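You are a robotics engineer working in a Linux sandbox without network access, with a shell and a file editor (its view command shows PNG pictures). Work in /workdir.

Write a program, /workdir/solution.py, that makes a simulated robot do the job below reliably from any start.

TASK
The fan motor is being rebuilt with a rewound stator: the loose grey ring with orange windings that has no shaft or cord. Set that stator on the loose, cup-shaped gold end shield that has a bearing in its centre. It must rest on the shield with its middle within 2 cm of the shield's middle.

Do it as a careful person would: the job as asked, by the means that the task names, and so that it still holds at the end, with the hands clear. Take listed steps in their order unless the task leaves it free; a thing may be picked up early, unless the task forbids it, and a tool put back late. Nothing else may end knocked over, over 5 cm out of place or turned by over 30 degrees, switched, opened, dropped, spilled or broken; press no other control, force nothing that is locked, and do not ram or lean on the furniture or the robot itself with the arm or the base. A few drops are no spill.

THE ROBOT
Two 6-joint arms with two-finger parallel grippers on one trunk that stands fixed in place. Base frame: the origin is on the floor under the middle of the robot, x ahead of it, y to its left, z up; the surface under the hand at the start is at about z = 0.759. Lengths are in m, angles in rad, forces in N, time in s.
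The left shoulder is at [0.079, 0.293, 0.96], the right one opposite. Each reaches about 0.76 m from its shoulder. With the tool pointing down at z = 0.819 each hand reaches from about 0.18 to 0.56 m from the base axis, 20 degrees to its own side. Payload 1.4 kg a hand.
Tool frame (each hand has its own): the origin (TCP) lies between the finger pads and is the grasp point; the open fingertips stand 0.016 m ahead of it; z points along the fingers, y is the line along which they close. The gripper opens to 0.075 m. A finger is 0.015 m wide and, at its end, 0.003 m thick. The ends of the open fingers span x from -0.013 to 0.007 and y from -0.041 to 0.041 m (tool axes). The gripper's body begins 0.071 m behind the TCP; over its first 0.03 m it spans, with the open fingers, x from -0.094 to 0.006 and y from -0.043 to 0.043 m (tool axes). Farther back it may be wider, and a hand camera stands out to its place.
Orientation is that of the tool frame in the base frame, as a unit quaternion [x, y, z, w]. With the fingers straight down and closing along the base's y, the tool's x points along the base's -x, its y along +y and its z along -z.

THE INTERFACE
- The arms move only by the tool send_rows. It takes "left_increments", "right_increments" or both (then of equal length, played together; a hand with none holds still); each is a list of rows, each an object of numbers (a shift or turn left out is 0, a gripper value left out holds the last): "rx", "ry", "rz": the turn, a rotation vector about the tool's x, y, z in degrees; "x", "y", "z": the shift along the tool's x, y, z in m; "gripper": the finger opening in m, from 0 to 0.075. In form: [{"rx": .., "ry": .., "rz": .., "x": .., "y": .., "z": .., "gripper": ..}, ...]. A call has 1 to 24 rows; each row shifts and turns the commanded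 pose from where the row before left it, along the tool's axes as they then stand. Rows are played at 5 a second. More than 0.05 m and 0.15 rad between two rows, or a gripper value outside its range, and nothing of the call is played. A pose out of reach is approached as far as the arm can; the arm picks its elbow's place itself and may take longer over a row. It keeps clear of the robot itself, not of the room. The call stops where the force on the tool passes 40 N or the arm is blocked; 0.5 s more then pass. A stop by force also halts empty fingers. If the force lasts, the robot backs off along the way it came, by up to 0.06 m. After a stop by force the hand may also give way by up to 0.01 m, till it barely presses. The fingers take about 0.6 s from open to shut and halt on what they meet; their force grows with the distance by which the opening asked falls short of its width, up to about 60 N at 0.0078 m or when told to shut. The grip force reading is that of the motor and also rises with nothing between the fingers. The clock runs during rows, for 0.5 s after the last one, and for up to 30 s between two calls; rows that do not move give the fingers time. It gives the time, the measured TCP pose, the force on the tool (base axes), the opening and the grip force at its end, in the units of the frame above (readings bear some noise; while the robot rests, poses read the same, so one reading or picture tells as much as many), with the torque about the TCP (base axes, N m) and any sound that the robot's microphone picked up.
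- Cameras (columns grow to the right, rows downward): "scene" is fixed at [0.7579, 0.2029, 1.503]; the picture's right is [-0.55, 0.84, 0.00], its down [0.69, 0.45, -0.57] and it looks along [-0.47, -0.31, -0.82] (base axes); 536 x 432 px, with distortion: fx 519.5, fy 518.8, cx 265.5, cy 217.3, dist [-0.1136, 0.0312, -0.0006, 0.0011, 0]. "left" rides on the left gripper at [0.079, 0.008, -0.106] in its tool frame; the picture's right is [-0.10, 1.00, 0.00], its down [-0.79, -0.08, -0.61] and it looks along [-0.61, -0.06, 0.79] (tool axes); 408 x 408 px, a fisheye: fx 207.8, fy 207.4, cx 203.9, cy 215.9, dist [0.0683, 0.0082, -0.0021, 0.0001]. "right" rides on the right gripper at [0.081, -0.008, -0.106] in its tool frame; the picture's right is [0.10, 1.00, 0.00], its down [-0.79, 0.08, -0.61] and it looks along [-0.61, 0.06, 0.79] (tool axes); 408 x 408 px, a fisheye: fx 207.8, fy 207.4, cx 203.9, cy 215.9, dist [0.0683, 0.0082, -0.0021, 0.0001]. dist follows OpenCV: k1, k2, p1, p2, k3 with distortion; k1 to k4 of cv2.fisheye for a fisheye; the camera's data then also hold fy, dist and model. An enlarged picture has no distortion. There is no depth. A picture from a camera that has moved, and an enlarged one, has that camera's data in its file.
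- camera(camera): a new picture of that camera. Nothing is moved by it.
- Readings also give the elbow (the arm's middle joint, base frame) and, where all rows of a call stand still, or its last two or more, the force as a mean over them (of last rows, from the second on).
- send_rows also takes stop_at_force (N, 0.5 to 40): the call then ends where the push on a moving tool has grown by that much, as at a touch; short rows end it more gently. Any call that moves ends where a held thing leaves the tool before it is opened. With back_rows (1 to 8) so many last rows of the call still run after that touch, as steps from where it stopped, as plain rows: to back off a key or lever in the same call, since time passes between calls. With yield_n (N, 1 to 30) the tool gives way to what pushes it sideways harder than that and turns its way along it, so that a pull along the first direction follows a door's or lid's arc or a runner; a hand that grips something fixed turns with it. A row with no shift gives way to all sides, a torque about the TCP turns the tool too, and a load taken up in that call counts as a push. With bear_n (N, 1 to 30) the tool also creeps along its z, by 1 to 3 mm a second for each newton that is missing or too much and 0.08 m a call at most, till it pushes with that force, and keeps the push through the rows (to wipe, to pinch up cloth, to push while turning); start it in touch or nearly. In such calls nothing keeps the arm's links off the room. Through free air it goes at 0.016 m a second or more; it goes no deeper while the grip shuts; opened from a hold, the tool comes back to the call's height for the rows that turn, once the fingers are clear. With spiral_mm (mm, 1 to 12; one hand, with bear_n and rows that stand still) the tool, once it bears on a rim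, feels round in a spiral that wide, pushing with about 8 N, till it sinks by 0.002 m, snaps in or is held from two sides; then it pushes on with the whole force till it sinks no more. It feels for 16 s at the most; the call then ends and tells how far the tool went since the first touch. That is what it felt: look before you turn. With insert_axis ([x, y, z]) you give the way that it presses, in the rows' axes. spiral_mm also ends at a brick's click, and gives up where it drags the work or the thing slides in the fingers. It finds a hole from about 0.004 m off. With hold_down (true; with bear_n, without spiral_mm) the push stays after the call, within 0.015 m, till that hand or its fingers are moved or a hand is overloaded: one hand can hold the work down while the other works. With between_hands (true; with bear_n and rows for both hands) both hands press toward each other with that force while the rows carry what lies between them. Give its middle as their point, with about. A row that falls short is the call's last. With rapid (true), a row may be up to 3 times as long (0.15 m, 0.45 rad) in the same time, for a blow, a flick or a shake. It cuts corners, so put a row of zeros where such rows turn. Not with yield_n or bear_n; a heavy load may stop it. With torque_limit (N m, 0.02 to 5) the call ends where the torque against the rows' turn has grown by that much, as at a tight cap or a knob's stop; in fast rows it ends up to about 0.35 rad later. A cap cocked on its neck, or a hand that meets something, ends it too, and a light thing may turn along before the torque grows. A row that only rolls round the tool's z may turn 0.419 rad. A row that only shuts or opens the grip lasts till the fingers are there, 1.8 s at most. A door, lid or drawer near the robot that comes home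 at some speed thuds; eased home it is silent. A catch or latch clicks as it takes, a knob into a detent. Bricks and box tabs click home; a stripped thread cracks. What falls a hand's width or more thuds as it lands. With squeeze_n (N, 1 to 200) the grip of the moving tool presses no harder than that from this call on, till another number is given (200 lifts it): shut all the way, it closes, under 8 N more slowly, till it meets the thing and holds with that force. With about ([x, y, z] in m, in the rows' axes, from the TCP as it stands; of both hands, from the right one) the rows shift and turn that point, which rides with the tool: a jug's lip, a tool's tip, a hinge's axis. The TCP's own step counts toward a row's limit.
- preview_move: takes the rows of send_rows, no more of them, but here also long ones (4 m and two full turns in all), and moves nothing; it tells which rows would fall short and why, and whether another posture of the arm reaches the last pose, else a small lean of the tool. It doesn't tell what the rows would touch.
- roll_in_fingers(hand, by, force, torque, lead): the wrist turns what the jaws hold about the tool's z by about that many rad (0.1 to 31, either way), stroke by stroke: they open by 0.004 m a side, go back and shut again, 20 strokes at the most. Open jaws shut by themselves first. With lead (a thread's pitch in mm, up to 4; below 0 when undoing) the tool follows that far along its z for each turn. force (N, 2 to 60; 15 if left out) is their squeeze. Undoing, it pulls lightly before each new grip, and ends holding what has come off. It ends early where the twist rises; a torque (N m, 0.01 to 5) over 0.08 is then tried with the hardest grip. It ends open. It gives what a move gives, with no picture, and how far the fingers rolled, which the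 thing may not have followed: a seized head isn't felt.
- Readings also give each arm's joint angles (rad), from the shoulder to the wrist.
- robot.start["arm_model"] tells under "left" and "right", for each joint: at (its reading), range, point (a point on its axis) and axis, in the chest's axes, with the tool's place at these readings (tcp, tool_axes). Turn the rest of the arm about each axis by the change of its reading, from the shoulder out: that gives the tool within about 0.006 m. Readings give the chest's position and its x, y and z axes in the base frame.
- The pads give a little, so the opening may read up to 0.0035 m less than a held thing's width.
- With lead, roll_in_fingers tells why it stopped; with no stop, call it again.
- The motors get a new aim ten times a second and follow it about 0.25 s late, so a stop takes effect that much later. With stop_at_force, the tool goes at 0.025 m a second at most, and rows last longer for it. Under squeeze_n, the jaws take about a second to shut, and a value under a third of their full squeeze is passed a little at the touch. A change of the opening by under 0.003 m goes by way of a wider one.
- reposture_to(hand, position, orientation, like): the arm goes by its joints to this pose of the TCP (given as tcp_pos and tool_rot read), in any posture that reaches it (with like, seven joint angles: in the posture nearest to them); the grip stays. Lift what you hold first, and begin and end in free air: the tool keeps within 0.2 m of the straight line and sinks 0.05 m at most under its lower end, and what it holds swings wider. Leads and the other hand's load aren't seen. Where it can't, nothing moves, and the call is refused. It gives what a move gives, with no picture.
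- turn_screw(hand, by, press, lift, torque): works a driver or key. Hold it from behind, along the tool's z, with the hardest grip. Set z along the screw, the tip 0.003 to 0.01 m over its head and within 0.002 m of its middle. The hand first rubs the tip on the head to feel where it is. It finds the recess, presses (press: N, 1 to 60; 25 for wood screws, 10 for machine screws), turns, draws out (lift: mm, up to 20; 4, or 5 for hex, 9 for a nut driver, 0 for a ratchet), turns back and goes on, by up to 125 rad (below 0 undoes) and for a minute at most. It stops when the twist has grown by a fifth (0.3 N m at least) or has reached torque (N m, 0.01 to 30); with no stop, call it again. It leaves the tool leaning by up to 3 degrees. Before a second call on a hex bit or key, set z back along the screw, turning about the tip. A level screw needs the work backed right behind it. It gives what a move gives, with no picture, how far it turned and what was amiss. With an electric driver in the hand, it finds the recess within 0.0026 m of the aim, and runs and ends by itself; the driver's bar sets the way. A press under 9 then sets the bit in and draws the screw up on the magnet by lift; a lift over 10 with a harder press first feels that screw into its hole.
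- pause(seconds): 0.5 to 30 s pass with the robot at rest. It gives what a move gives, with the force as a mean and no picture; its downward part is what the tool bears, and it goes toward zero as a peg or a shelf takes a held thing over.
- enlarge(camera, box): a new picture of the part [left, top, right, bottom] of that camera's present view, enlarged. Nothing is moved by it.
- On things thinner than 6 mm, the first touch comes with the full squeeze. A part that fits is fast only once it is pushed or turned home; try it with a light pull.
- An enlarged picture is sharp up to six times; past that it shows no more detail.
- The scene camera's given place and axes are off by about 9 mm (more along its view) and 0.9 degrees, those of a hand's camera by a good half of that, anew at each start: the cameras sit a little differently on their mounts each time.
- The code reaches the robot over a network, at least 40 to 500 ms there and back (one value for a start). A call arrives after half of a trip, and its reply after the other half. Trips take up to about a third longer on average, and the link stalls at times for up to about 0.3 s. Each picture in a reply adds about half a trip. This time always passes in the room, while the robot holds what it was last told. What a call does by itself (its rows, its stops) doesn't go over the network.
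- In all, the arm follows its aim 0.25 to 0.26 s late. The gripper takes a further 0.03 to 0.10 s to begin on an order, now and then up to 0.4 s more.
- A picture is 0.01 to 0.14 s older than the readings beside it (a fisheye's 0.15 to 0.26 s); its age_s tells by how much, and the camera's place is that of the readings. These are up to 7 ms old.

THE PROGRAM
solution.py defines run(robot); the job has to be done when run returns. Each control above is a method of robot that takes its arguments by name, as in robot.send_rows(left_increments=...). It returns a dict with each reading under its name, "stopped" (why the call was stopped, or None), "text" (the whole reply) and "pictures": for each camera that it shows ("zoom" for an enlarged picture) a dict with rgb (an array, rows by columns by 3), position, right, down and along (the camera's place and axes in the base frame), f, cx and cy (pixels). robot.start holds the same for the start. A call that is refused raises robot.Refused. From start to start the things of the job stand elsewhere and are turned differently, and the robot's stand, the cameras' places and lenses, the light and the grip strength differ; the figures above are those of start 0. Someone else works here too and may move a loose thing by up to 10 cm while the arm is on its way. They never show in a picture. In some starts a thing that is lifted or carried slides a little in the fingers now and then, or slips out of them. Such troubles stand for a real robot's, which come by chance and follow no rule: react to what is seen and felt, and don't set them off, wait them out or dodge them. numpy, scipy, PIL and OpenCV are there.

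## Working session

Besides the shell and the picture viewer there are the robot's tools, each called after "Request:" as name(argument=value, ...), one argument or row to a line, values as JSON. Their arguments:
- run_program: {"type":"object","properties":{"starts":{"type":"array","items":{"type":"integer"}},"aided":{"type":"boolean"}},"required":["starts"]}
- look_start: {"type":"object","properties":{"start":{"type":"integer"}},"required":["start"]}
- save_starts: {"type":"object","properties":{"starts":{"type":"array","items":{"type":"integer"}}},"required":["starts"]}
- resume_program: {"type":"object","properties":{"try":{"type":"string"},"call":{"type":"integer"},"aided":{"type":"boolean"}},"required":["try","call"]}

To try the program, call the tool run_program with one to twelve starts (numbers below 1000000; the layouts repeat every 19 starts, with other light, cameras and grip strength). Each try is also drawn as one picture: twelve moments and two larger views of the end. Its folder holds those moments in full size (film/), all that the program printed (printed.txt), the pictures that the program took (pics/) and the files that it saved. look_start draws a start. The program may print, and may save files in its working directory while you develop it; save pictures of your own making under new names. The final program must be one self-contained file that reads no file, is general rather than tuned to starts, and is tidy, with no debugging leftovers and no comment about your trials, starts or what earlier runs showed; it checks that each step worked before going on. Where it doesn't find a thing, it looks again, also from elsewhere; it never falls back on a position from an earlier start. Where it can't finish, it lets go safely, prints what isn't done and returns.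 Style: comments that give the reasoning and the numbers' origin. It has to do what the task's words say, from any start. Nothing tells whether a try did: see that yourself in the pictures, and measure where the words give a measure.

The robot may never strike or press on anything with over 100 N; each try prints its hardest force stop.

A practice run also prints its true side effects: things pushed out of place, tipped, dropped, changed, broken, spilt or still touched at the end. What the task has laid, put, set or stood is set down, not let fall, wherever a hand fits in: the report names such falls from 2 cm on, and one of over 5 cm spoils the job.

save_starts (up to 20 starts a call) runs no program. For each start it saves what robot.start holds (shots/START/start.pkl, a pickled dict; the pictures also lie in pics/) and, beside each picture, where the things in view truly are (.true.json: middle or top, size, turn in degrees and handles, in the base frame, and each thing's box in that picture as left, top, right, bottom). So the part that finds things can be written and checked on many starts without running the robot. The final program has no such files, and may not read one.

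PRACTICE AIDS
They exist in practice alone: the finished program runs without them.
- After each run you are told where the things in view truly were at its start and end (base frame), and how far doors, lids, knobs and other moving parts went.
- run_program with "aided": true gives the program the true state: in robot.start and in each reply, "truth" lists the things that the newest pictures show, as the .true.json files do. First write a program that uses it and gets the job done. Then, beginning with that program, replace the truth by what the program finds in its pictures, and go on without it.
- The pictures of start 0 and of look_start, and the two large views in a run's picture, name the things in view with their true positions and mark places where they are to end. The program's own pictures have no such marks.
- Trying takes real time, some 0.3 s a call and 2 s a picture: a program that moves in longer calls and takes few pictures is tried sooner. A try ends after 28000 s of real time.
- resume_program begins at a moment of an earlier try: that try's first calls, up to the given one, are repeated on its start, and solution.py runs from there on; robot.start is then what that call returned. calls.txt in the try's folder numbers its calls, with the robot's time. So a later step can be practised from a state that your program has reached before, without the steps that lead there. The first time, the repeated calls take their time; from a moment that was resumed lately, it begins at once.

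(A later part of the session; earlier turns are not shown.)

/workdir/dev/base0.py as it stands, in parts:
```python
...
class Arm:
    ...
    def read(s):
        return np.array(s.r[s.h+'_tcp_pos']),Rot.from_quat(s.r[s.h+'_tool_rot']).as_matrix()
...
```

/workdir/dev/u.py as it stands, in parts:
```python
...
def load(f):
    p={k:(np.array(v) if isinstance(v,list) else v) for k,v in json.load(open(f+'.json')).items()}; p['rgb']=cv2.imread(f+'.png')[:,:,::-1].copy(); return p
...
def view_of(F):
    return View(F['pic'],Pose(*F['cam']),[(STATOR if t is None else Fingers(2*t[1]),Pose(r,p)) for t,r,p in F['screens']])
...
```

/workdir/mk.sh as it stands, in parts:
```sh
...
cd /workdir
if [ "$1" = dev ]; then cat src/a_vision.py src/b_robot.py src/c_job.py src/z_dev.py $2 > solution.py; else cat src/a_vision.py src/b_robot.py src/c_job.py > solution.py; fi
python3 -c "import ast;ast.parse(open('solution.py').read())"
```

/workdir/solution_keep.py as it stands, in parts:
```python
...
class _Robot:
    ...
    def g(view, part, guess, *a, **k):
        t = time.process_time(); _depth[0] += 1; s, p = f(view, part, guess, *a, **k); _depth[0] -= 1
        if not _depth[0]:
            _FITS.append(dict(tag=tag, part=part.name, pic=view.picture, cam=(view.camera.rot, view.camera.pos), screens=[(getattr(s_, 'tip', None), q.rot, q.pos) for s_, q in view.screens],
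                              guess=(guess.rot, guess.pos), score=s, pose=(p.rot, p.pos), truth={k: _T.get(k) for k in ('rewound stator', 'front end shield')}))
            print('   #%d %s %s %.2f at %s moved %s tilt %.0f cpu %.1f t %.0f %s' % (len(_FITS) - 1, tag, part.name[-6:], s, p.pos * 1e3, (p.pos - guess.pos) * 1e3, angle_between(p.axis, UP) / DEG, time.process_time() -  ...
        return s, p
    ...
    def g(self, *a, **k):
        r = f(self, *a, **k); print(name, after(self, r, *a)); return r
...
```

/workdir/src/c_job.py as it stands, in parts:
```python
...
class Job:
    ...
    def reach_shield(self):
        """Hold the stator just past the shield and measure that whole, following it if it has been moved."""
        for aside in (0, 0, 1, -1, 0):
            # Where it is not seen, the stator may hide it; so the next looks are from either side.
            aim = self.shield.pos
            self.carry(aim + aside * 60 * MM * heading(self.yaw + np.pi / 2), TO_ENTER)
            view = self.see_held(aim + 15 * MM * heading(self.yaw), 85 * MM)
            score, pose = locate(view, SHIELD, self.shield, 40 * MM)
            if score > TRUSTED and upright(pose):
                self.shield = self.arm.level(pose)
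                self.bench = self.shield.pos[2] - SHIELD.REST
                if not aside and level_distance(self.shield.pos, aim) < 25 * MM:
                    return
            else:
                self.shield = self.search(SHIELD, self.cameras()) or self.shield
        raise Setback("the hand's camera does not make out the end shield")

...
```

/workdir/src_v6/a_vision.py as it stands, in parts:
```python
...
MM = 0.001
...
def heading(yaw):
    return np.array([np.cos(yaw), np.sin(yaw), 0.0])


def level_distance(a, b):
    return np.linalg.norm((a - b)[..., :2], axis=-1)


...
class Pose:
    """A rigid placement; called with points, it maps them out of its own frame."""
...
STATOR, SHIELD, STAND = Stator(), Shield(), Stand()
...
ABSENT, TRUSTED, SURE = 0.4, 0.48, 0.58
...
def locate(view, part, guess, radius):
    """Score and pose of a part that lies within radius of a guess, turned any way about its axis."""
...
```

View /workdir/runs/045_start574/film.png

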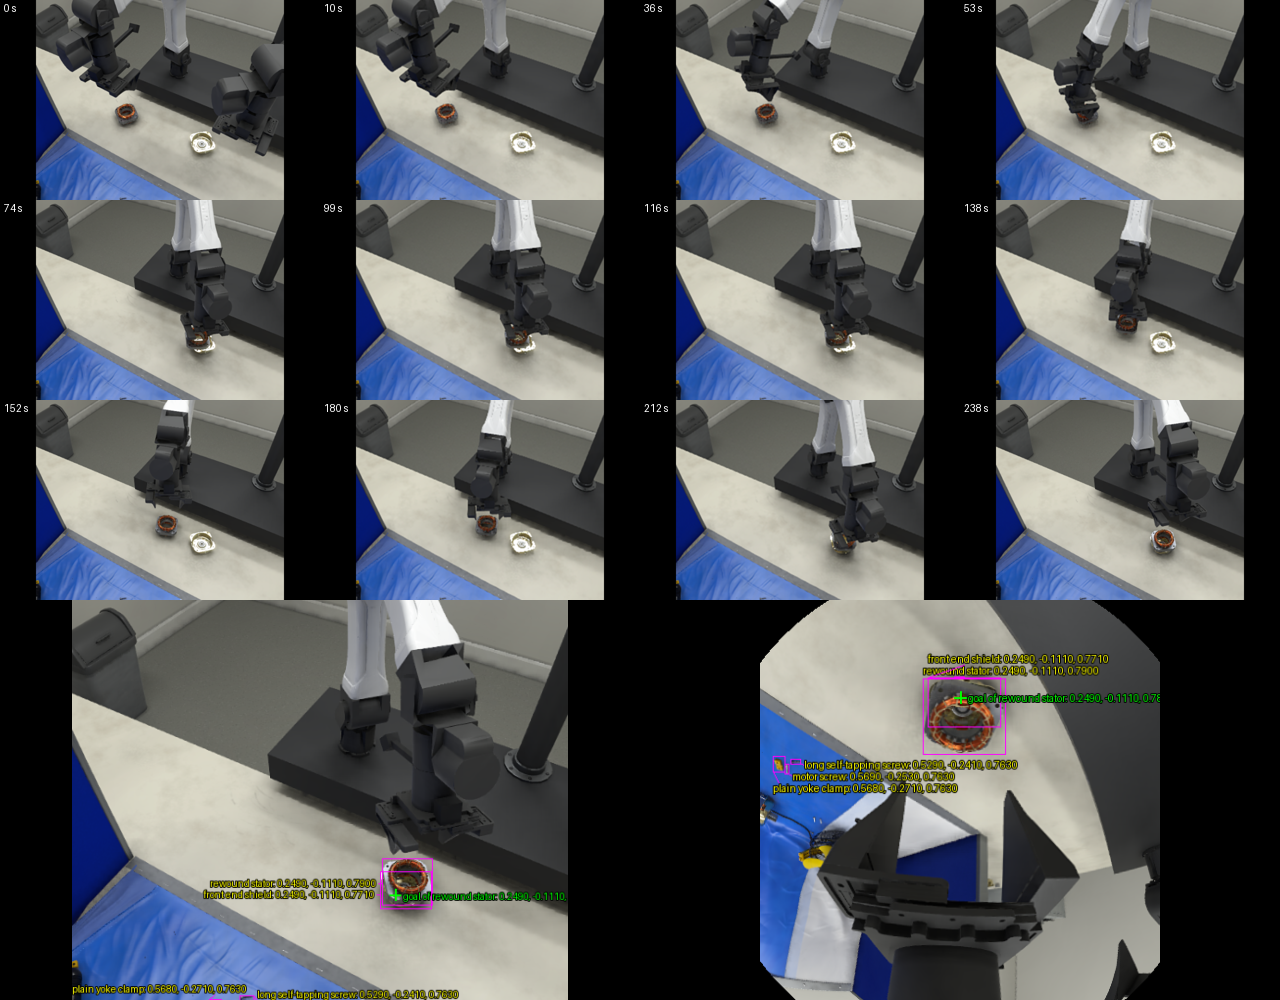

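```bash
cd /workdir; for s in 574 729; do echo $s; awk '{printf "%s:%s%s ", $1,$2,substr($4,1,3)}' runs/045_start$s/calls.txt; echo; done
```

```text
574
1:0.2cam 2:0.9cam 3:1.6cam 4:2.4enl 5:3.5cam 6:4.4cam 7:5.3cam 8:7.2pau 9:7.6enl 10:10.3rep 11:10.6pre 12:10.9pre 13:11.3pre 14:15.6sen 15:16.9pau 16:17.2enl 17:18.8pau 18:19.2enl 19:31.1pre 20:31.5pre 21:34.8sen 22:36.1pau 23:36.5enl 24:38.1pau 25:38.5enl 26:42.4sen 27:43.6sen 28:45.0pau 29:45.3enl 30:47.7sen 31:49.0pau 32:49.3enl 33:51.0sen 34:52.4pau 35:52.8enl 36:55.5sen 37:56.8pau 38:57.1enl 39:57.8pre 40:60.9sen 41:62.2pau 42:62.5enl 43:63.3pre 44:66.5sen 45:67.9pau 46:68.3enl 47:74.3cam 48:75.3cam 49:77.2pau 50:77.6enl 51:84.8pau 52:85.1enl 53:89.6enl 54:93.4enl 55:95.6enl 56:97.5pre 57:98.8sen 58:100.1pau 59:100.5enl 60:106.2cam 61:107.1cam 62:109.0pau 63:109.3enl 64:115.6enl 65:119.4pau 66:119.7enl 67:123.6enl 68:124.9pre 69:125.3pre 70:125.7pre 71:126.0pre 72:128.9sen 73:130.1sen 74:131.3sen 75:132.6sen 76:133.9sen 77:135.1sen 78:136.4sen 79:137.6sen 80:138.9sen 81:140.2sen 82:141.4sen 83:142.9sen 84:144.3sen 85:147.0sen 86:149.2sen 87:149.6cam 88:150.3cam 89:151.0enl 90:152.0cam 91:152.9cam 92:154.8pau 93:155.1enl 94:156.2pre 95:156.5pre 96:156.9pre 97:157.3pre 98:157.9pre 99:158.2pre 100:158.7pre 101:159.0pre 102:159.3pre 103:159.8pre 104:160.2pre 105:162.8sen 106:164.2pau 107:164.5enl 108:166.1pau 109:166.4enl 110:167.7pre 111:168.1pre 112:170.7sen 113:172.1pau 114:172.4enl 115:173.9pau 116:174.3enl 117:178.1sen 118:179.5pau 119:179.8enl 120:182.2sen 121:183.4sen 122:184.8pau 123:185.1enl 124:187.6sen 125:188.9pau 126:189.3enl 127:192.1sen 128:193.4pau 129:193.7enl 130:194.4pre 131:197.6sen 132:199.0pau 133:199.4enl 134:202.5sen 135:203.8pau 136:204.2enl 137:207.0sen 138:208.4pau 139:208.7enl 140:211.7sen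 141:213.0pau 142:213.4enl 143:215.3sen 144:216.6pau 145:217.0enl 146:219.4sen 147:220.8pau 148:221.1enl 149:223.0sen 150:224.4pau 151:224.7enl 152:226.4sen 153:227.7pau 154:228.1enl 155:230.0sen 156:231.4sen 157:233.9sen 158:236.2sen 159:237.5pau 160:237.8enl 
729
1:0.1cam 2:0.5cam 3:0.9cam 4:1.3enl 5:2.2cam 6:2.8cam 7:3.3cam 8:4.8pau 9:4.9enl 10:7.6rep 11:7.7pre 12:7.8pre 13:8.0pre 14:8.1pre 15:8.2pre 16:8.5pre 17:8.6pre 18:11.0sen 19:12.1pau 20:12.2enl 21:13.4pau 22:13.5enl 23:14.5pre 24:14.6pre 25:14.8pre 26:14.9pre 27:15.1pre 28:15.1pre 29:15.3pre 30:15.4pre 31:15.6pre 32:15.7pre 33:15.9pre 34:16.0pre 35:16.1pre 36:16.3pre 37:16.4pre 38:17.6sen 39:18.6pau 40:18.7enl 41:19.9pau 42:20.0enl 43:23.7sen 44:24.7pau 45:24.8enl 46:26.9sen 47:27.9pau 48:28.0enl 49:29.4sen 50:30.5pau 51:30.6enl 52:32.9sen 53:34.0pau 54:34.1enl 55:53.6pre 56:56.4sen 57:57.5pau 58:57.5enl 59:58.0pre 60:60.4sen 61:61.4pau 62:61.5enl 63:64.5sen 64:65.6pau 65:65.7enl 66:67.2sen 67:68.3pau 68:68.4enl 69:70.5sen 70:71.6pau 71:71.7enl 72:74.2sen 73:75.3pau 74:75.3enl 75:96.9sen 76:98.0pau 77:98.0enl 78:116.8sen 79:117.9pau 80:118.0enl 81:120.1sen 82:121.2pau 83:121.2enl 84:122.8sen 85:123.9pau 86:124.0enl 87:141.9sen 88:142.9pau 89:143.2enl 90:163.5sen 91:164.7sen 92:167.2sen 93:169.2sen 94:170.3pau 95:170.4enl 
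```

```bash
cd /workdir; cat dev/u.py; ls runs/045_start574/pics | grep png | tr '\n' ' '; echo; ls runs/045_start729/pics | grep png | tr '\n' ' '; python3 - <<'E'
from PIL import Image, ImageDraw
import glob
fs=sorted(glob.glob('runs/045_start574/pics/*_zoom.png'))
fs=fs[8:20]+fs[-8:-5]
gs=sorted(glob.glob('runs/045_start729/pics/*_zoom.png'))[-10:]
fs+=gs
n=len(fs);c=5;s=290
im=Image.new('RGB',(c*s,((n+c-1)//c)*s))
for i,f in enumerate(fs):
    a=Image.open(f).convert('RGB').resize((s,s));ImageDraw.Draw(a).text((4,4),f.split('/')[1][-3:]+' '+f.split('/')[-1][:3],fill=(255,0,255))
    im.paste(a,((i%c)*s,(i//c)*s))
im.save('dev/a.png')
E
```

```text
import sys,pickle,json,glob,time; import numpy as np,cv2
np.set_printoptions(precision=1,suppress=True,linewidth=200)
exec(''.join(open('/workdir/src/'+f).read() for f in ('a_vision.py','b_robot.py','c_job.py')))
def load(f):
    p={k:(np.array(v) if isinstance(v,list) else v) for k,v in json.load(open(f+'.json')).items()}; p['rgb']=cv2.imread(f+'.png')[:,:,::-1].copy(); return p
def plain(p): return View(p,Pose(Rotation.from_matrix(np.array([p[k] for k in('right','down','along')]).T).as_matrix(),p['position']))
def view_of(F):
    return View(F['pic'],Pose(*F['cam']),[(STATOR if t is None else Fingers(2*t[1]),Pose(r,p)) for t,r,p in F['screens']])
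def part_of(F): return STATOR if F['part']=='stator' else SHIELD
def draw(view,items,txt='',sz=400):
    k=sz/max(view.size); im=cv2.resize(view.picture['rgb'][:,:,::-1],None,fx=k,fy=k,interpolation=cv2.INTER_CUBIC)
    c=np.zeros((sz,sz,3),np.uint8); c[:im.shape[0],:im.shape[1]]=im[:sz,:sz]
    for part,pose in items:
        e=view.edges(part,pose)
        for (u,v),kk in zip(e[1],e[4]): cv2.circle(c,(int(((u+.5)*k-.5)*16),int(((v+.5)*k-.5)*16)),int(16*sz/500),[(0,255,0),(255,0,255),(0,0,255),(255,255,0)][kk],-1,cv2.LINE_AA,4)
    cv2.putText(c,txt,(3,14),0,.45,(0,0,0),3);cv2.putText(c,txt,(3,14),0,.45,(0,255,255),1); return c
def sheet(ims,cols,f='/workdir/dev/a.png'):
    ims=list(ims)
    while len(ims)%cols: ims.append(ims[0]*0)
    cv2.imwrite(f,np.vstack([np.hstack(ims[i:i+cols]) for i in range(0,len(ims),cols)]))
000_left.png 000_right.png 000_scene.png 001_scene.png 002_right.png 003_left.png 004_zoom.png 005_scene.png 006_right.png 007_left.png 009_zoom.png 018_zoom.png 020_zoom.png 026_zoom.png 029_zoom.png 034_zoom.png 038_zoom.png 041_zoom.png 045_zoom.png 050_zoom.png 055_zoom.png 056_scene.png 057_right.png 059_zoom.png 062_zoom.png 063_zoom.png 064_zoom.png 066_zoom.png 071_zoom.png 072_scene.png 073_right.png 075_zoom.png 076_zoom.png 079_zoom.png 080_zoom.png 104_scene.png 105_right.png 106_zoom.png 107_scene.png 108_right.png 110_zoom.png 125_zoom.png 127_zoom.png 133_zoom.png 135_zoom.png 138_zoom.png 143_zoom.png 146_zoom.png 150_zoom.png 154_zoom.png 158_zoom.png 161_zoom.png 165_zoom.png 168_zoom.png 171_zoom.png 175_zoom.png 178_zoom.png 185_zoom.png 
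000_left.png 000_right.png 000_scene.png 001_scene.png 002_right.png 003_left.png 004_zoom.png 005_scene.png 006_right.png 007_left.png 009_zoom.png 021_zoom.png 024_zoom.png 043_zoom.png 045_zoom.png 049_zoom.png 052_zoom.png 056_zoom.png 059_zoom.png 064_zoom.png 069_zoom.png 073_zoom.png 076_zoom.png 080_zoom.png 083_zoom.png 087_zoom.png 091_zoom.png 094_zoom.png 098_zoom.png 102_zoom.png 109_zoom.png 
```

View /workdir/dev/a.png

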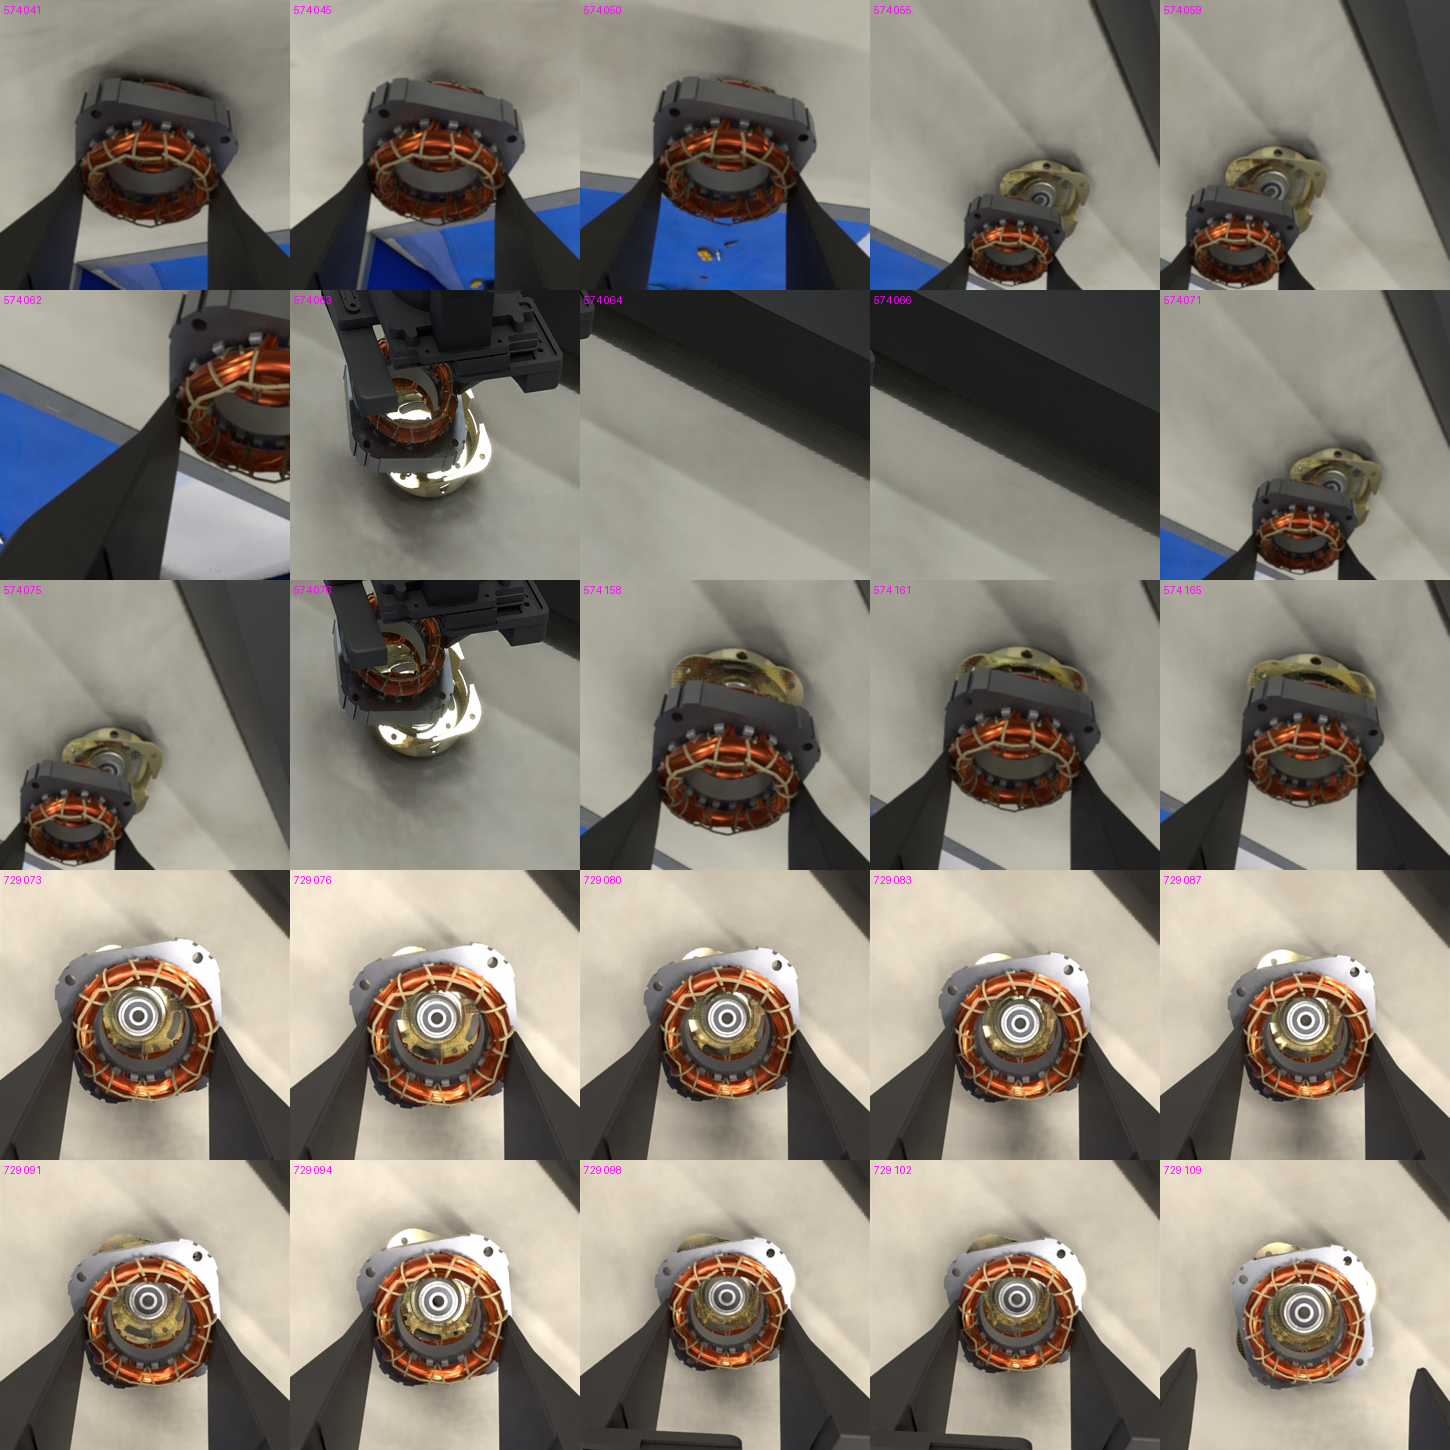

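```bash
cd /workdir; cp solution.py solution_final36.py; cp -r src src_v7; ./mk.sh dev; cat src/z_dev.py
```

```text
# ---- development logging (not part of the final program)
import pickle, time
np.set_printoptions(precision=1, suppress=True, linewidth=200)
_T, _FITS, _R = {}, [], []
def _note(r):
    for t in (r.get('truth') or []): _T[t['name']] = t
    if 'text' in r and ('short' in r['text'] or 'reach' in r['text']) and 'clock' in r: print('TEXT', [l for l in r['text'].splitlines() if 'short' in l or 'reach' in l])
    if r.get('stopped'): print('STOPPED', r['stopped'])
    if 'clock' in r: _T['clock'] = r['clock']
    return r
class _Robot:
    def __init__(s, robot): s._r = robot; s.start = _note(robot.start); s.Refused = robot.Refused
    def __getattr__(s, k): return lambda **kw: _note(getattr(s._r, k)(**kw))
def _tr():
    if 'rewound stator' not in _T or 'front end shield' not in _T: return ''
    a, b = _T['rewound stator'], _T['front end shield']
    return 'T %s %s %s' % (np.array(a['centre']) * 1e3, a['tilt'], np.array(b['centre'][:2]) * 1e3)
def _off(j):
    if 'rewound stator' not in _T or 'front end shield' not in _T: return ''
    a, b = _T['rewound stator'], _T['front end shield']
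    return (np.array(a['centre']) - b['centre']) @ turn(UP * j.yaw) * 1e3 - [23 * np.sin(a['tilt'] * DEG), 0, 35]
_depth = [0]
def _wrapfit(f, tag):
    def g(view, part, guess, *a, **k):
        t = time.process_time(); _depth[0] += 1; s, p = f(view, part, guess, *a, **k); _depth[0] -= 1
        if not _depth[0]:
            _FITS.append(dict(tag=tag, part=part.name, pic=view.picture, cam=(view.camera.rot, view.camera.pos), screens=[(getattr(s_, 'tip', None), q.rot, q.pos) for s_, q in view.screens],
                              guess=(guess.rot, guess.pos), score=s, pose=(p.rot, p.pos), truth={k: _T.get(k) for k in ('rewound stator', 'front end shield')}))
            print('   #%d %s %s %.2f at %s moved %s tilt %.0f cpu %.1f t %.0f %s' % (len(_FITS) - 1, tag, part.name[-6:], s, p.pos * 1e3, (p.pos - guess.pos) * 1e3, angle_between(p.axis, UP) / DEG, time.process_time() - t, _T['clock'], _tr()))
        return s, p
    return g
locate, track, follow = _wrapfit(locate, 'locate'), _wrapfit(track, 'track'), _wrapfit(follow, 'follow')
Job.see_stator.__defaults__ = (track,)
def _wrap(cls, name, after):
    f = getattr(cls, name)
    def g(self, *a, **k):
        r = f(self, *a, **k); print(name, after(self, r, *a)); return r
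    setattr(cls, name, g)
_wrap(Job, 'choose_posture', lambda j, r: '%s lean %.0f yaw %.0f' % (j.arm.hand, j.lean / DEG, j.yaw / DEG))
_wrap(Job, 'step_to', lambda j, r, o, *a: '%s -> %s true %s F %s elbow %.2f' % (np.array(o, float), r, _off(j), j.arm.reading[j.arm.hand + '_wrist_force'], j.arm.joints[2]))
_wrap(Job, 'see_held', lambda j, r, *a: 'off %s turned %.1f opening %.1f' % ((j.grasp(STATOR.COIL_Z * UP) - PINCH) * 1e3, angle_between(j.grasp.axis, tool_axes(0, j.lean)[2]) / DEG, j.arm.opening * 1e3))
_wrap(Job, 'set_down', lambda j, r: j.foot * 1e3)
_wrap(Arm, 'calibrate', lambda a, r: '%s score %.2f' % (a.camera.mount.pos * 1e3, _T['fit']))
def _wrapmiss(name):
    f = getattr(Job, name)
    def g(self, *a):
        try: r = f(self, *a)
        except Miss: print('enter False in', name); raise
        if name == 'lower': print('enter True')
        return r
    setattr(Job, name, g)
_wrapmiss('enter'); _wrapmiss('lower')
_wrap(Job, 'heading_for', lambda j, r, *a: '%.0f' % (r / DEG))
_MOVES = []
_shift = Arm.shift_aim
def _shift_aim(a, first, aim, speed):
    import sys
    f = sys._getframe(1); ctx = []
    while f: ctx.append(f.f_code.co_name); f = f.f_back
    loc = sys._getframe(1).f_locals
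    rec = dict(hand=a.hand, aim0=a.aim.copy(), q0=a.joints, aim1=aim.copy(), way=a.way.copy(), load=a.load, speed=speed, ctx=ctx, target=loc.get('target'), now=loc.get('now'),
               F0=a.reading[a.hand + '_wrist_force'], tool0=a.tool.pos)
    _shift(a, first, aim, speed)
    rec.update(q1=a.joints, now1=a.inverse(a.tool, a.joints)[0], F1=a.reading[a.hand + '_wrist_force'], tool1=a.tool.pos, J=a.forward(a.joints)[1], goal=loc['goal'].pos if 'goal' in loc else None)
    _MOVES.append(rec)
Arm.shift_aim = _shift_aim
_fit = fit
def fit(*a, **k):
    r = _fit(*a, **k); _T['fit'] = r[0]; return r
_run = run
def run(robot):
    import io, contextlib
    out = io.StringIO()
    try:
        with contextlib.redirect_stdout(out): _run(_Robot(robot))
    finally:
        open('log.txt', 'w').write(out.getvalue()); pickle.dump(_FITS, open('fits.pkl', 'wb')); pickle.dump(_MOVES, open('moves.pkl', 'wb'))
        print('\n'.join(l for l in out.getvalue().splitlines() if l.startswith(('Done', 'Not', 'Setback', 'enter', 'choose', 'TEST'))))
```

Request:
run_program(
  starts=[574,729],
  aided=true,
)

```text
start 574: the program ran to its end; ended at 121 s after 81 calls; force stops 0; side effects: none; picture: runs/046_start574/film.png
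truly, at the start (base frame, m): rewound stator middle [0.274, -0.399, 0.782], turned 143.0 degrees; front end shield middle [0.248, -0.113, 0.771], turned 42.0 degrees; long self-tapping screw middle [0.529, -0.241, 0.763], turned -154.0 degrees; plain yoke clamp middle [0.568, -0.271, 0.763], turned 22.0 degrees; steel-bushed yoke clamp middle [0.632, -0.504, 0.763], turned -40.0 degrees; cross-head screwdriver middle [0.705, -0.422, 0.771], turned 43.0 degrees
truly, at the end (base frame, m): rewound stator middle [0.248, -0.11, 0.79], turned -144.0 degrees; front end shield middle [0.248, -0.11, 0.771], turned 44.0 degrees; long self-tapping screw middle [0.529, -0.241, 0.763], turned -154.0 degrees; motor screw middle [0.569, -0.253, 0.763], turned 93.0 degrees; plain yoke clamp middle [0.568, -0.271, 0.763], turned 22.0 degrees
truly, parts that move: meter switch turns from 0 (shut) to 90 (open) degrees: 0 at the start, 0 to 0 on the way, 0 at the end
choose_posture right lean 20 yaw -76
choose_posture right lean 20 yaw -27
enter True
Done: the stator rests in the end shield, 1 mm off its middle.

start 729: the program ran to its end; ended at 114 s after 95 calls; force stops 0; side effects: none; picture: runs/046_start729/film.png
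truly, at the start (base frame, m): rewound stator middle [0.215, -0.377, 0.782], turned 171.0 degrees; front end shield middle [0.259, -0.176, 0.771], turned -155.0 degrees; plain yoke clamp middle [0.568, -0.271, 0.763], turned 22.0 degrees; left front guard clip middle [0.648, 0.042, 0.838], turned to 90.0 degrees (shut 0.0, open 90.0); cross-head screwdriver middle [0.705, -0.422, 0.771], turned 43.0 degrees; meter switch middle [0.516, -0.76, 0.782], turned to 0.0 degrees (shut 0.0, open 90.0)
truly, at the end (base frame, m): rewound stator middle [0.264, -0.173, 0.79], turned -132.0 degrees; front end shield middle [0.264, -0.173, 0.771], turned -152.0 degrees; plain yoke clamp middle [0.568, -0.271, 0.763], turned 22.0 degrees
truly, parts that move: left front guard clip turns from 0 (shut) to 90 (open) degrees: 90 at the start, 90 to 90 on the way, 90 at the end; meter switch turns from 0 (shut) to 90 (open) degrees: 0 at the start, 0 to 0 on the way, 0 at the end
choose_posture right lean -20 yaw -27
choose_posture right lean -10 yaw -25
enter True
Done: the stator rests in the end shield, 1 mm off its middle.
```

```bash
cd /workdir; cut -c1-150 runs/046_start574/log.txt | head -48; echo; grep -E "track|locate" runs/046_start729/log.txt | cut -c1-110; cat runs/045_start574/pics/055_zoom.json
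```

```text
   #0 locate stator 0.72 at [ 250.6 -389.8  809.5] moved [15.6 15.2 27.5] tilt 1 cpu 0.5 t 0 T [ 274. -399.  782.] 0 [ 248. -113.]
   #1 locate shield 0.60 at [ 238.6 -131.1  767.6] moved [  0.6  12.9 -15.4] tilt 3 cpu 0.5 t 7 T [ 274. -399.  782.] 0 [ 248. -113.]
choose_posture right lean 20 yaw -76
calibrate [  80.6   -5.1 -111.2] score 0.90
   #2 locate stator 0.54 at [ 271.4 -411.3  785.6] moved [38.8 -6.7  3.6] tilt 3 cpu 11.7 t 18 T [ 274. -399.  782.] 0 [ 248. -113.]
choose_posture right lean 20 yaw -27
calibrate [  80.6   -5.1 -111.2] score 0.90
   #3 locate stator 0.64 at [ 269.  -413.5  786.2] moved [ 0.6 -8.   1.9] tilt 4 cpu 0.8 t 37 T [ 274. -399.  782.] 0 [ 248. -113.]
   #4 track stator 0.69 at [ 272.  -406.5  786.3] moved [-0.9  0.2  0.3] tilt 0 cpu 0.2 t 44 T [ 274. -399.  782.] 0 [ 248. -113.]
   #5 track stator 0.71 at [ 271.8 -407.6  785.8] moved [-0.3 -0.8 -0.5] tilt 0 cpu 0.1 t 48 T [ 274. -399.  782.] 0 [ 248. -113.]
   #6 track stator 0.71 at [ 271.9 -406.8  785.8] moved [0.4 0.9 0.3] tilt 0 cpu 0.1 t 51 T [ 274. -398.  782.] 0 [ 248. -113.]
see_held off [0.2 0.1 0.6] turned 0.6 opening 62.7
   #7 track stator 0.72 at [ 274.2 -408.7  824.2] moved [ 0.1 -0.  -0.1] tilt 0 cpu 0.1 t 56 T [ 276. -400.  819.] 0 [ 248. -113.]
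see_held off [0.1 0.1 0.7] turned 0.5 opening 62.7
heading_for 7
   #8 track stator 0.72 at [ 308.3 -267.6  823.8] moved [ 0.  -0.   0.1] tilt 1 cpu 0.1 t 61 T [ 305. -270.  820.] 1 [ 248. -113.]
see_held off [0.1 0.1 0.7] turned 0.6 opening 62.7
heading_for 41
   #9 track stator 0.68 at [ 270.1 -116.3  822.4] moved [ 0.3  0.2 -0.4] tilt 0 cpu 0.1 t 66 T [ 269. -131.  818.] 2 [ 248. -113.]
see_held off [-0.1  0.1  1.2] turned 0.5 opening 62.7
   #10 locate shield 0.58 at [ 247.2 -100.1  788.9] moved [ 9.2 42.4  5.9] tilt 1 cpu 5.8 t 66 T [ 269. -131.  818.] 2 [ 248. -113.]
heading_for 47
   #11 track stator 0.67 at [275.5 -70.2 826.8] moved [0.1 0.  0. ] tilt 0 cpu 0.1 t 78 T [276. -86. 822.] 1 [ 248. -113.]
see_held off [-0.1  0.   1.2] turned 0.6 opening 62.7
   #12 locate shield 0.68 at [248.4 -99.4 789.1] moved [1.2 1.6 0.5] tilt 0 cpu 0.5 t 78 T [276. -86. 822.] 1 [ 248. -113.]
   #13 track stator 0.67 at [ 244.5 -100.1  826.5] moved [-0.3 -0.2  0.5] tilt 8 cpu 0.1 t 83 T [ 245. -115.  823.] 8 [ 248. -113.]
see_held off [0.1 0.1 0.6] turned 0.5 opening 62.7
   #14 follow shield 0.65 at [245.9 -97.9 788.4] moved [-2.3  1.5 -0.8] tilt 1 cpu 0.1 t 83 T [ 245. -115.  823.] 8 [ 248. -113.]
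step_to [-5.  0. 15.] -> [-5.8 -0.3 15.3] true [-6.7  0.8 17. ] F [2.8, 2.5, -3.7] elbow 2.29
   #15 track stator 0.67 at [245.6 -99.9 813.2] moved [-0.  -0.  -0.2] tilt 9 cpu 0.1 t 87 T [ 247. -115.  811.] 8 [ 248. -113.]
see_held off [0.2 0.1 0.8] turned 0.6 opening 62.7
   #16 follow shield 0.63 at [245.7 -98.4 788. ] moved [-0.1 -0.5 -0.4] tilt 1 cpu 0.1 t 87 T [ 247. -115.  811.] 8 [ 248. -113.]
step_to [-5.  0.  0.] -> [-4.6 -0.9  2.4] true [-5.3 -0.6  5. ] F [-0.4, -0.5, -2.1] elbow 2.31
   #17 track stator 0.67 at [ 244.9 -100.8  808.2] moved [-0. -0. -0.] tilt 8 cpu 0.1 t 91 T [ 246. -116.  806.] 7 [ 248. -113.]
see_held off [0.2 0.1 0.9] turned 0.7 opening 62.7
   #18 follow shield 0.57 at [246.1 -98.  787.5] moved [ 0.4  0.4 -0.5] tilt 1 cpu 0.1 t 91 T [ 246. -116.  806.] 7 [ 248. -113.]
step_to [-4.6  0.  -1.6] -> [-5.6 -1.1 -2.5] true [-6.4 -0.6  0. ] F [1.0, -1.1, -1.4] elbow 2.33
   #19 track stator 0.70 at [249.8 -93.8 804.4] moved [-0.   0.  -0.1] tilt 8 cpu 0.1 t 95 T [ 250. -109.  802.] 7 [ 249. -112.]
see_held off [0.2 0.1 1. ] turned 0.8 opening 62.7
   #20 follow shield 0.61 at [247.5 -96.6 788. ] moved [ 1.7  1.8 -0. ] tilt 1 cpu 0.1 t 95 T [ 250. -109.  802.] 7 [ 249. -112.]
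step_to [ 5.   0.6 -5.5] -> [ 0.4  0.2 -6.3] true [ 0.1  1.3 -4. ] F [-1.2, -4.0, -3.2] elbow 2.31
   #21 track stator 0.69 at [248.9 -94.2 803.7] moved [ 0.  -0.   0.2] tilt 0 cpu 0.1 t 99 T [ 249. -110.  799.] 1 [ 250. -111.]
see_held off [0.2 0.1 0.7] turned 0.5 opening 62.7
   #22 follow shield 0.61 at [249.  -94.5 787.8] moved [ 1.5  2.  -0.2] tilt 1 cpu 0.1 t 99 T [ 249. -110.  799.] 1 [ 250. -111.]
step_to [ 1.4  0.2 -7.3] -> [ 0.3  0.1 -7.1] true [-0.4  1.4 -7. ] F [3.1, 2.2, -4.0] elbow 2.47
   #23 track stator 0.65 at [248.7 -95.1 799.1] moved [0. 0. 0.] tilt 1 cpu 0.2 t 103 T [ 249. -110.  794.] 1 [ 249. -110.]
see_held off [0.2 0.1 0.7] turned 0.5 opening 62.7
   #24 follow shield 0.73 at [249.2 -95.2 787.6] moved [ 0.2 -0.6 -0.2] tilt 1 cpu 0.1 t 103 T [ 249. -110.  794.] 1 [ 249. -110.]

   #0 locate stator 0.67 at [ 198.4 -369.3  785.2] moved [2.4 2.7 3.2] tilt 1 cpu 0.6 t 0 T [ 215. -377.  782.
   #1 locate shield 0.62 at [ 261.9 -171.   785.1] moved [2.9 3.  2.1] tilt 3 cpu 0.5 t 4 T [ 215. -377.  782.
   #2 locate stator 0.68 at [ 207.2 -371.2  784.5] moved [12.5 -1.7  2.5] tilt 4 cpu 0.8 t 13 T [ 215. -377.  
   #3 locate stator 0.68 at [ 217.  -370.5  784.2] moved [ 0.3  1.7 -1.4] tilt 0 cpu 0.7 t 19 T [ 215. -377.  
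   #4 track stator 0.73 at [ 215.5 -370.6  784.3] moved [-0.9 -0.4  0.1] tilt 0 cpu 0.1 t 24 T [ 215. -377.  7
   #5 track stator 0.68 at [ 215.5 -371.1  784.1] moved [-0.4 -0.2 -0.2] tilt 0 cpu 0.2 t 27 T [ 215. -377.  7
   #6 track stator 0.68 at [ 215.5 -371.2  784.2] moved [ 0.6 -0.1  0.4] tilt 0 cpu 0.2 t 30 T [ 215. -377.  7
   #7 track stator 0.57 at [ 214.1 -370.5  821. ] moved [ 0. -0. -0.] tilt 0 cpu 16.6 t 34 T [ 213. -376.  819
   #8 track stator 0.62 at [ 306.8 -255.8  823.4] moved [-0.  0.  0.] tilt 0 cpu 0.1 t 53 T [ 308. -255.  821.
   #9 track stator 0.58 at [ 294.8 -147.9  821.4] moved [-0.1 -0.1  0. ] tilt 1 cpu 0.1 t 57 T [ 296. -142.  8
   #10 locate shield 0.75 at [ 255.5 -179.   786.9] moved [-6.7 -9.8  3.9] tilt 1 cpu 0.6 t 57 T [ 296. -142. 
   #11 track stator 0.60 at [ 255.2 -182.2  823.4] moved [ 0.1  0.1 -0.1] tilt 8 cpu 0.2 t 61 T [ 255. -175.  
   #13 track stator 0.61 at [ 256.7 -186.   823.5] moved [-0. -0.  0.] tilt 8 cpu 0.1 t 64 T [ 257. -179.  819
   #15 track stator 0.59 at [ 257.8 -184.3  812. ] moved [-0. -0.  0.] tilt 8 cpu 0.1 t 67 T [ 258. -178.  808
   #17 track stator 0.59 at [ 256.8 -183.3  809.4] moved [ 0. -0. -0.] tilt 8 cpu 0.2 t 70 T [ 258. -177.  805
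   #19 track stator 0.58 at [ 259.  -182.1  808.3] moved [-0.1 -0.1  0. ] tilt 10 cpu 19.9 t 74 T [ 260. -177.
   #21 track stator 0.58 at [ 261.3 -179.7  802.4] moved [-0.   0.   0.1] tilt 9 cpu 0.2 t 96 T [ 262. -174.  
   #23 track stator 0.58 at [ 262.8 -178.6  797.7] moved [ 0. -0. -0.] tilt 1 cpu 0.2 t 99 T [ 265. -173.  795
   #25 track stator 0.59 at [ 261.2 -179.4  792.8] moved [-0. -0.  0.] tilt 0 cpu 0.1 t 103 T [ 263. -173.  79
   #27 track stator 0.58 at [ 262.3 -179.   792.4] moved [ 0.   0.  -0.1] tilt 0 cpu 0.1 t 105 T [ 264. -173. 
   #29 track stator 0.59 at [ 263.1 -178.9  792.5] moved [0.8 0.1 0.1] tilt 0 cpu 0.2 t 113 T [ 264. -173.  79
{"position": [0.1822, -0.196, 0.9179], "right": [-0.7229, 0.6858, -0.0838], "down": [0.2934, 0.4146, 0.8614], "along": [0.6256, 0.5981, -0.5009], "f": 265.0, "cx": 201.2, "cy": 383.8, "age_s": 0.195}
```

```bash
cd /workdir/dev; nproc; cat > radius.py <<'E'
from u import *
from multiprocessing import Pool
cv2.setNumThreads(1)
def items():
    out=[]
    for f in sorted(glob.glob('/workdir/runs/0[2-4]*/fits.pkl')):
        try: F=pickle.load(open(f,'rb'))
        except Exception: continue
        for i,e in enumerate(F):
            if e['tag']=='locate' and e['part']!='stator' and any(t is None for t,_,_ in e['screens']): out.append((f.split('/')[-2],i,e))
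    return out
def job(a):
    k,(r,i,e)=a
    rng=np.random.default_rng(k); v=view_of(e); g=Pose(*e['guess']); p=Pose(*e['pose'])
    res=[]
    g2=Pose(g.rot,np.r_[p.pos[:2],g.pos[2]]+heading(rng.uniform(0,6.28))*rng.uniform(38,55)*MM)
    for guess in (g,g2):
        for rad in (40,60):
            s,q=locate(v,SHIELD,guess,rad*MM); res+= [s,np.linalg.norm(q.pos-p.pos)/MM]
    return r,i,e['score'],level_distance(g.pos,p.pos)/MM,res
if __name__=='__main__':
    I=items(); print(len(I))
    d=np.array([level_distance(np.array(e['guess'][1]),np.array(e['pose'][1]))/MM for _,_,e in I if e['score']>.55]); print('offset pct',np.percentile(d,[50,90,99,100]),(d>35).sum())
    I=[x for x in I if x[2]['score']>.55]; I=I[::max(1,len(I)//130)]
    with Pool() as P: R=P.map(job,list(enumerate(I)),chunksize=1)
    A=np.array([r[4] for r in R]); print(len(A))
    for n,k in (('as logged r40',0),('as logged r60',2),('shifted r40',4),('shifted r60',6)):
        print(n,'right',((A[:,k]>TRUSTED)&(A[:,k+1]<4)).sum(),'wrong but trusted',((A[:,k]>TRUSTED)&(A[:,k+1]>=4)).sum(),'missed',(A[:,k]<=TRUSTED).sum())
    for r in R:
        if r[4][2]<=TRUSTED or r[4][3]>=4 or (r[4][6]>TRUSTED and r[4][7]>=4): print(r[0],r[1],np.round(r[2],2),round(r[3]),[round(x,2) for x in r[4]])
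E
OMP_NUM_THREADS=1 OPENBLAS_NUM_THREADS=1 timeout 570 python3 radius.py
```

```text
2
295
offset pct [ 9.3 25.  47.2 55.5] 11
139
as logged r40 right 139 wrong but trusted 0 missed 0
as logged r60 right 139 wrong but trusted 0 missed 0
shifted r40 right 120 wrong but trusted 2 missed 17
shifted r60 right 139 wrong but trusted 0 missed 0
```

```bash
cd /workdir; python3 - <<'E'
p='src/c_job.py'; s=open(p).read()
old="""            score, pose = locate(view, SHIELD, self.shield, 40 * MM)
"""
new="""            # The scene camera's 3 cm of error and the arm's own 2 cm may add up.
            score, pose = locate(view, SHIELD, self.shield, 60 * MM)
"""
assert s.count(old)==1
open(p,'w').write(s.replace(old,new))
E
cat src/x_moved.py; ./mk.sh dev src/x_moved.py
```

```text
# fake: both parts are up to 10 cm from where they were first seen
_find = Job.find
def _false(self, part):
    pose = _find(self, part)
    if not _T.get('faked' + part.name):
        _T['faked' + part.name] = True
        rng = np.random.default_rng(int(abs(pose.pos[0]) * 1e7))
        for _ in range(100):
            d = heading(rng.uniform(0, 6.28)) * rng.uniform(.05, .10); q = pose.pos + d
            if q[0] > .215 and level_distance(q, self.arms[0].base) < .62 and (part is STATOR or level_distance(q, self.stator.pos) > .1): break
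        print('choose FAKE', part.name, d * 1e3)
        pose = Pose(pose.rot, q)
    return pose
Job.find = _false
```

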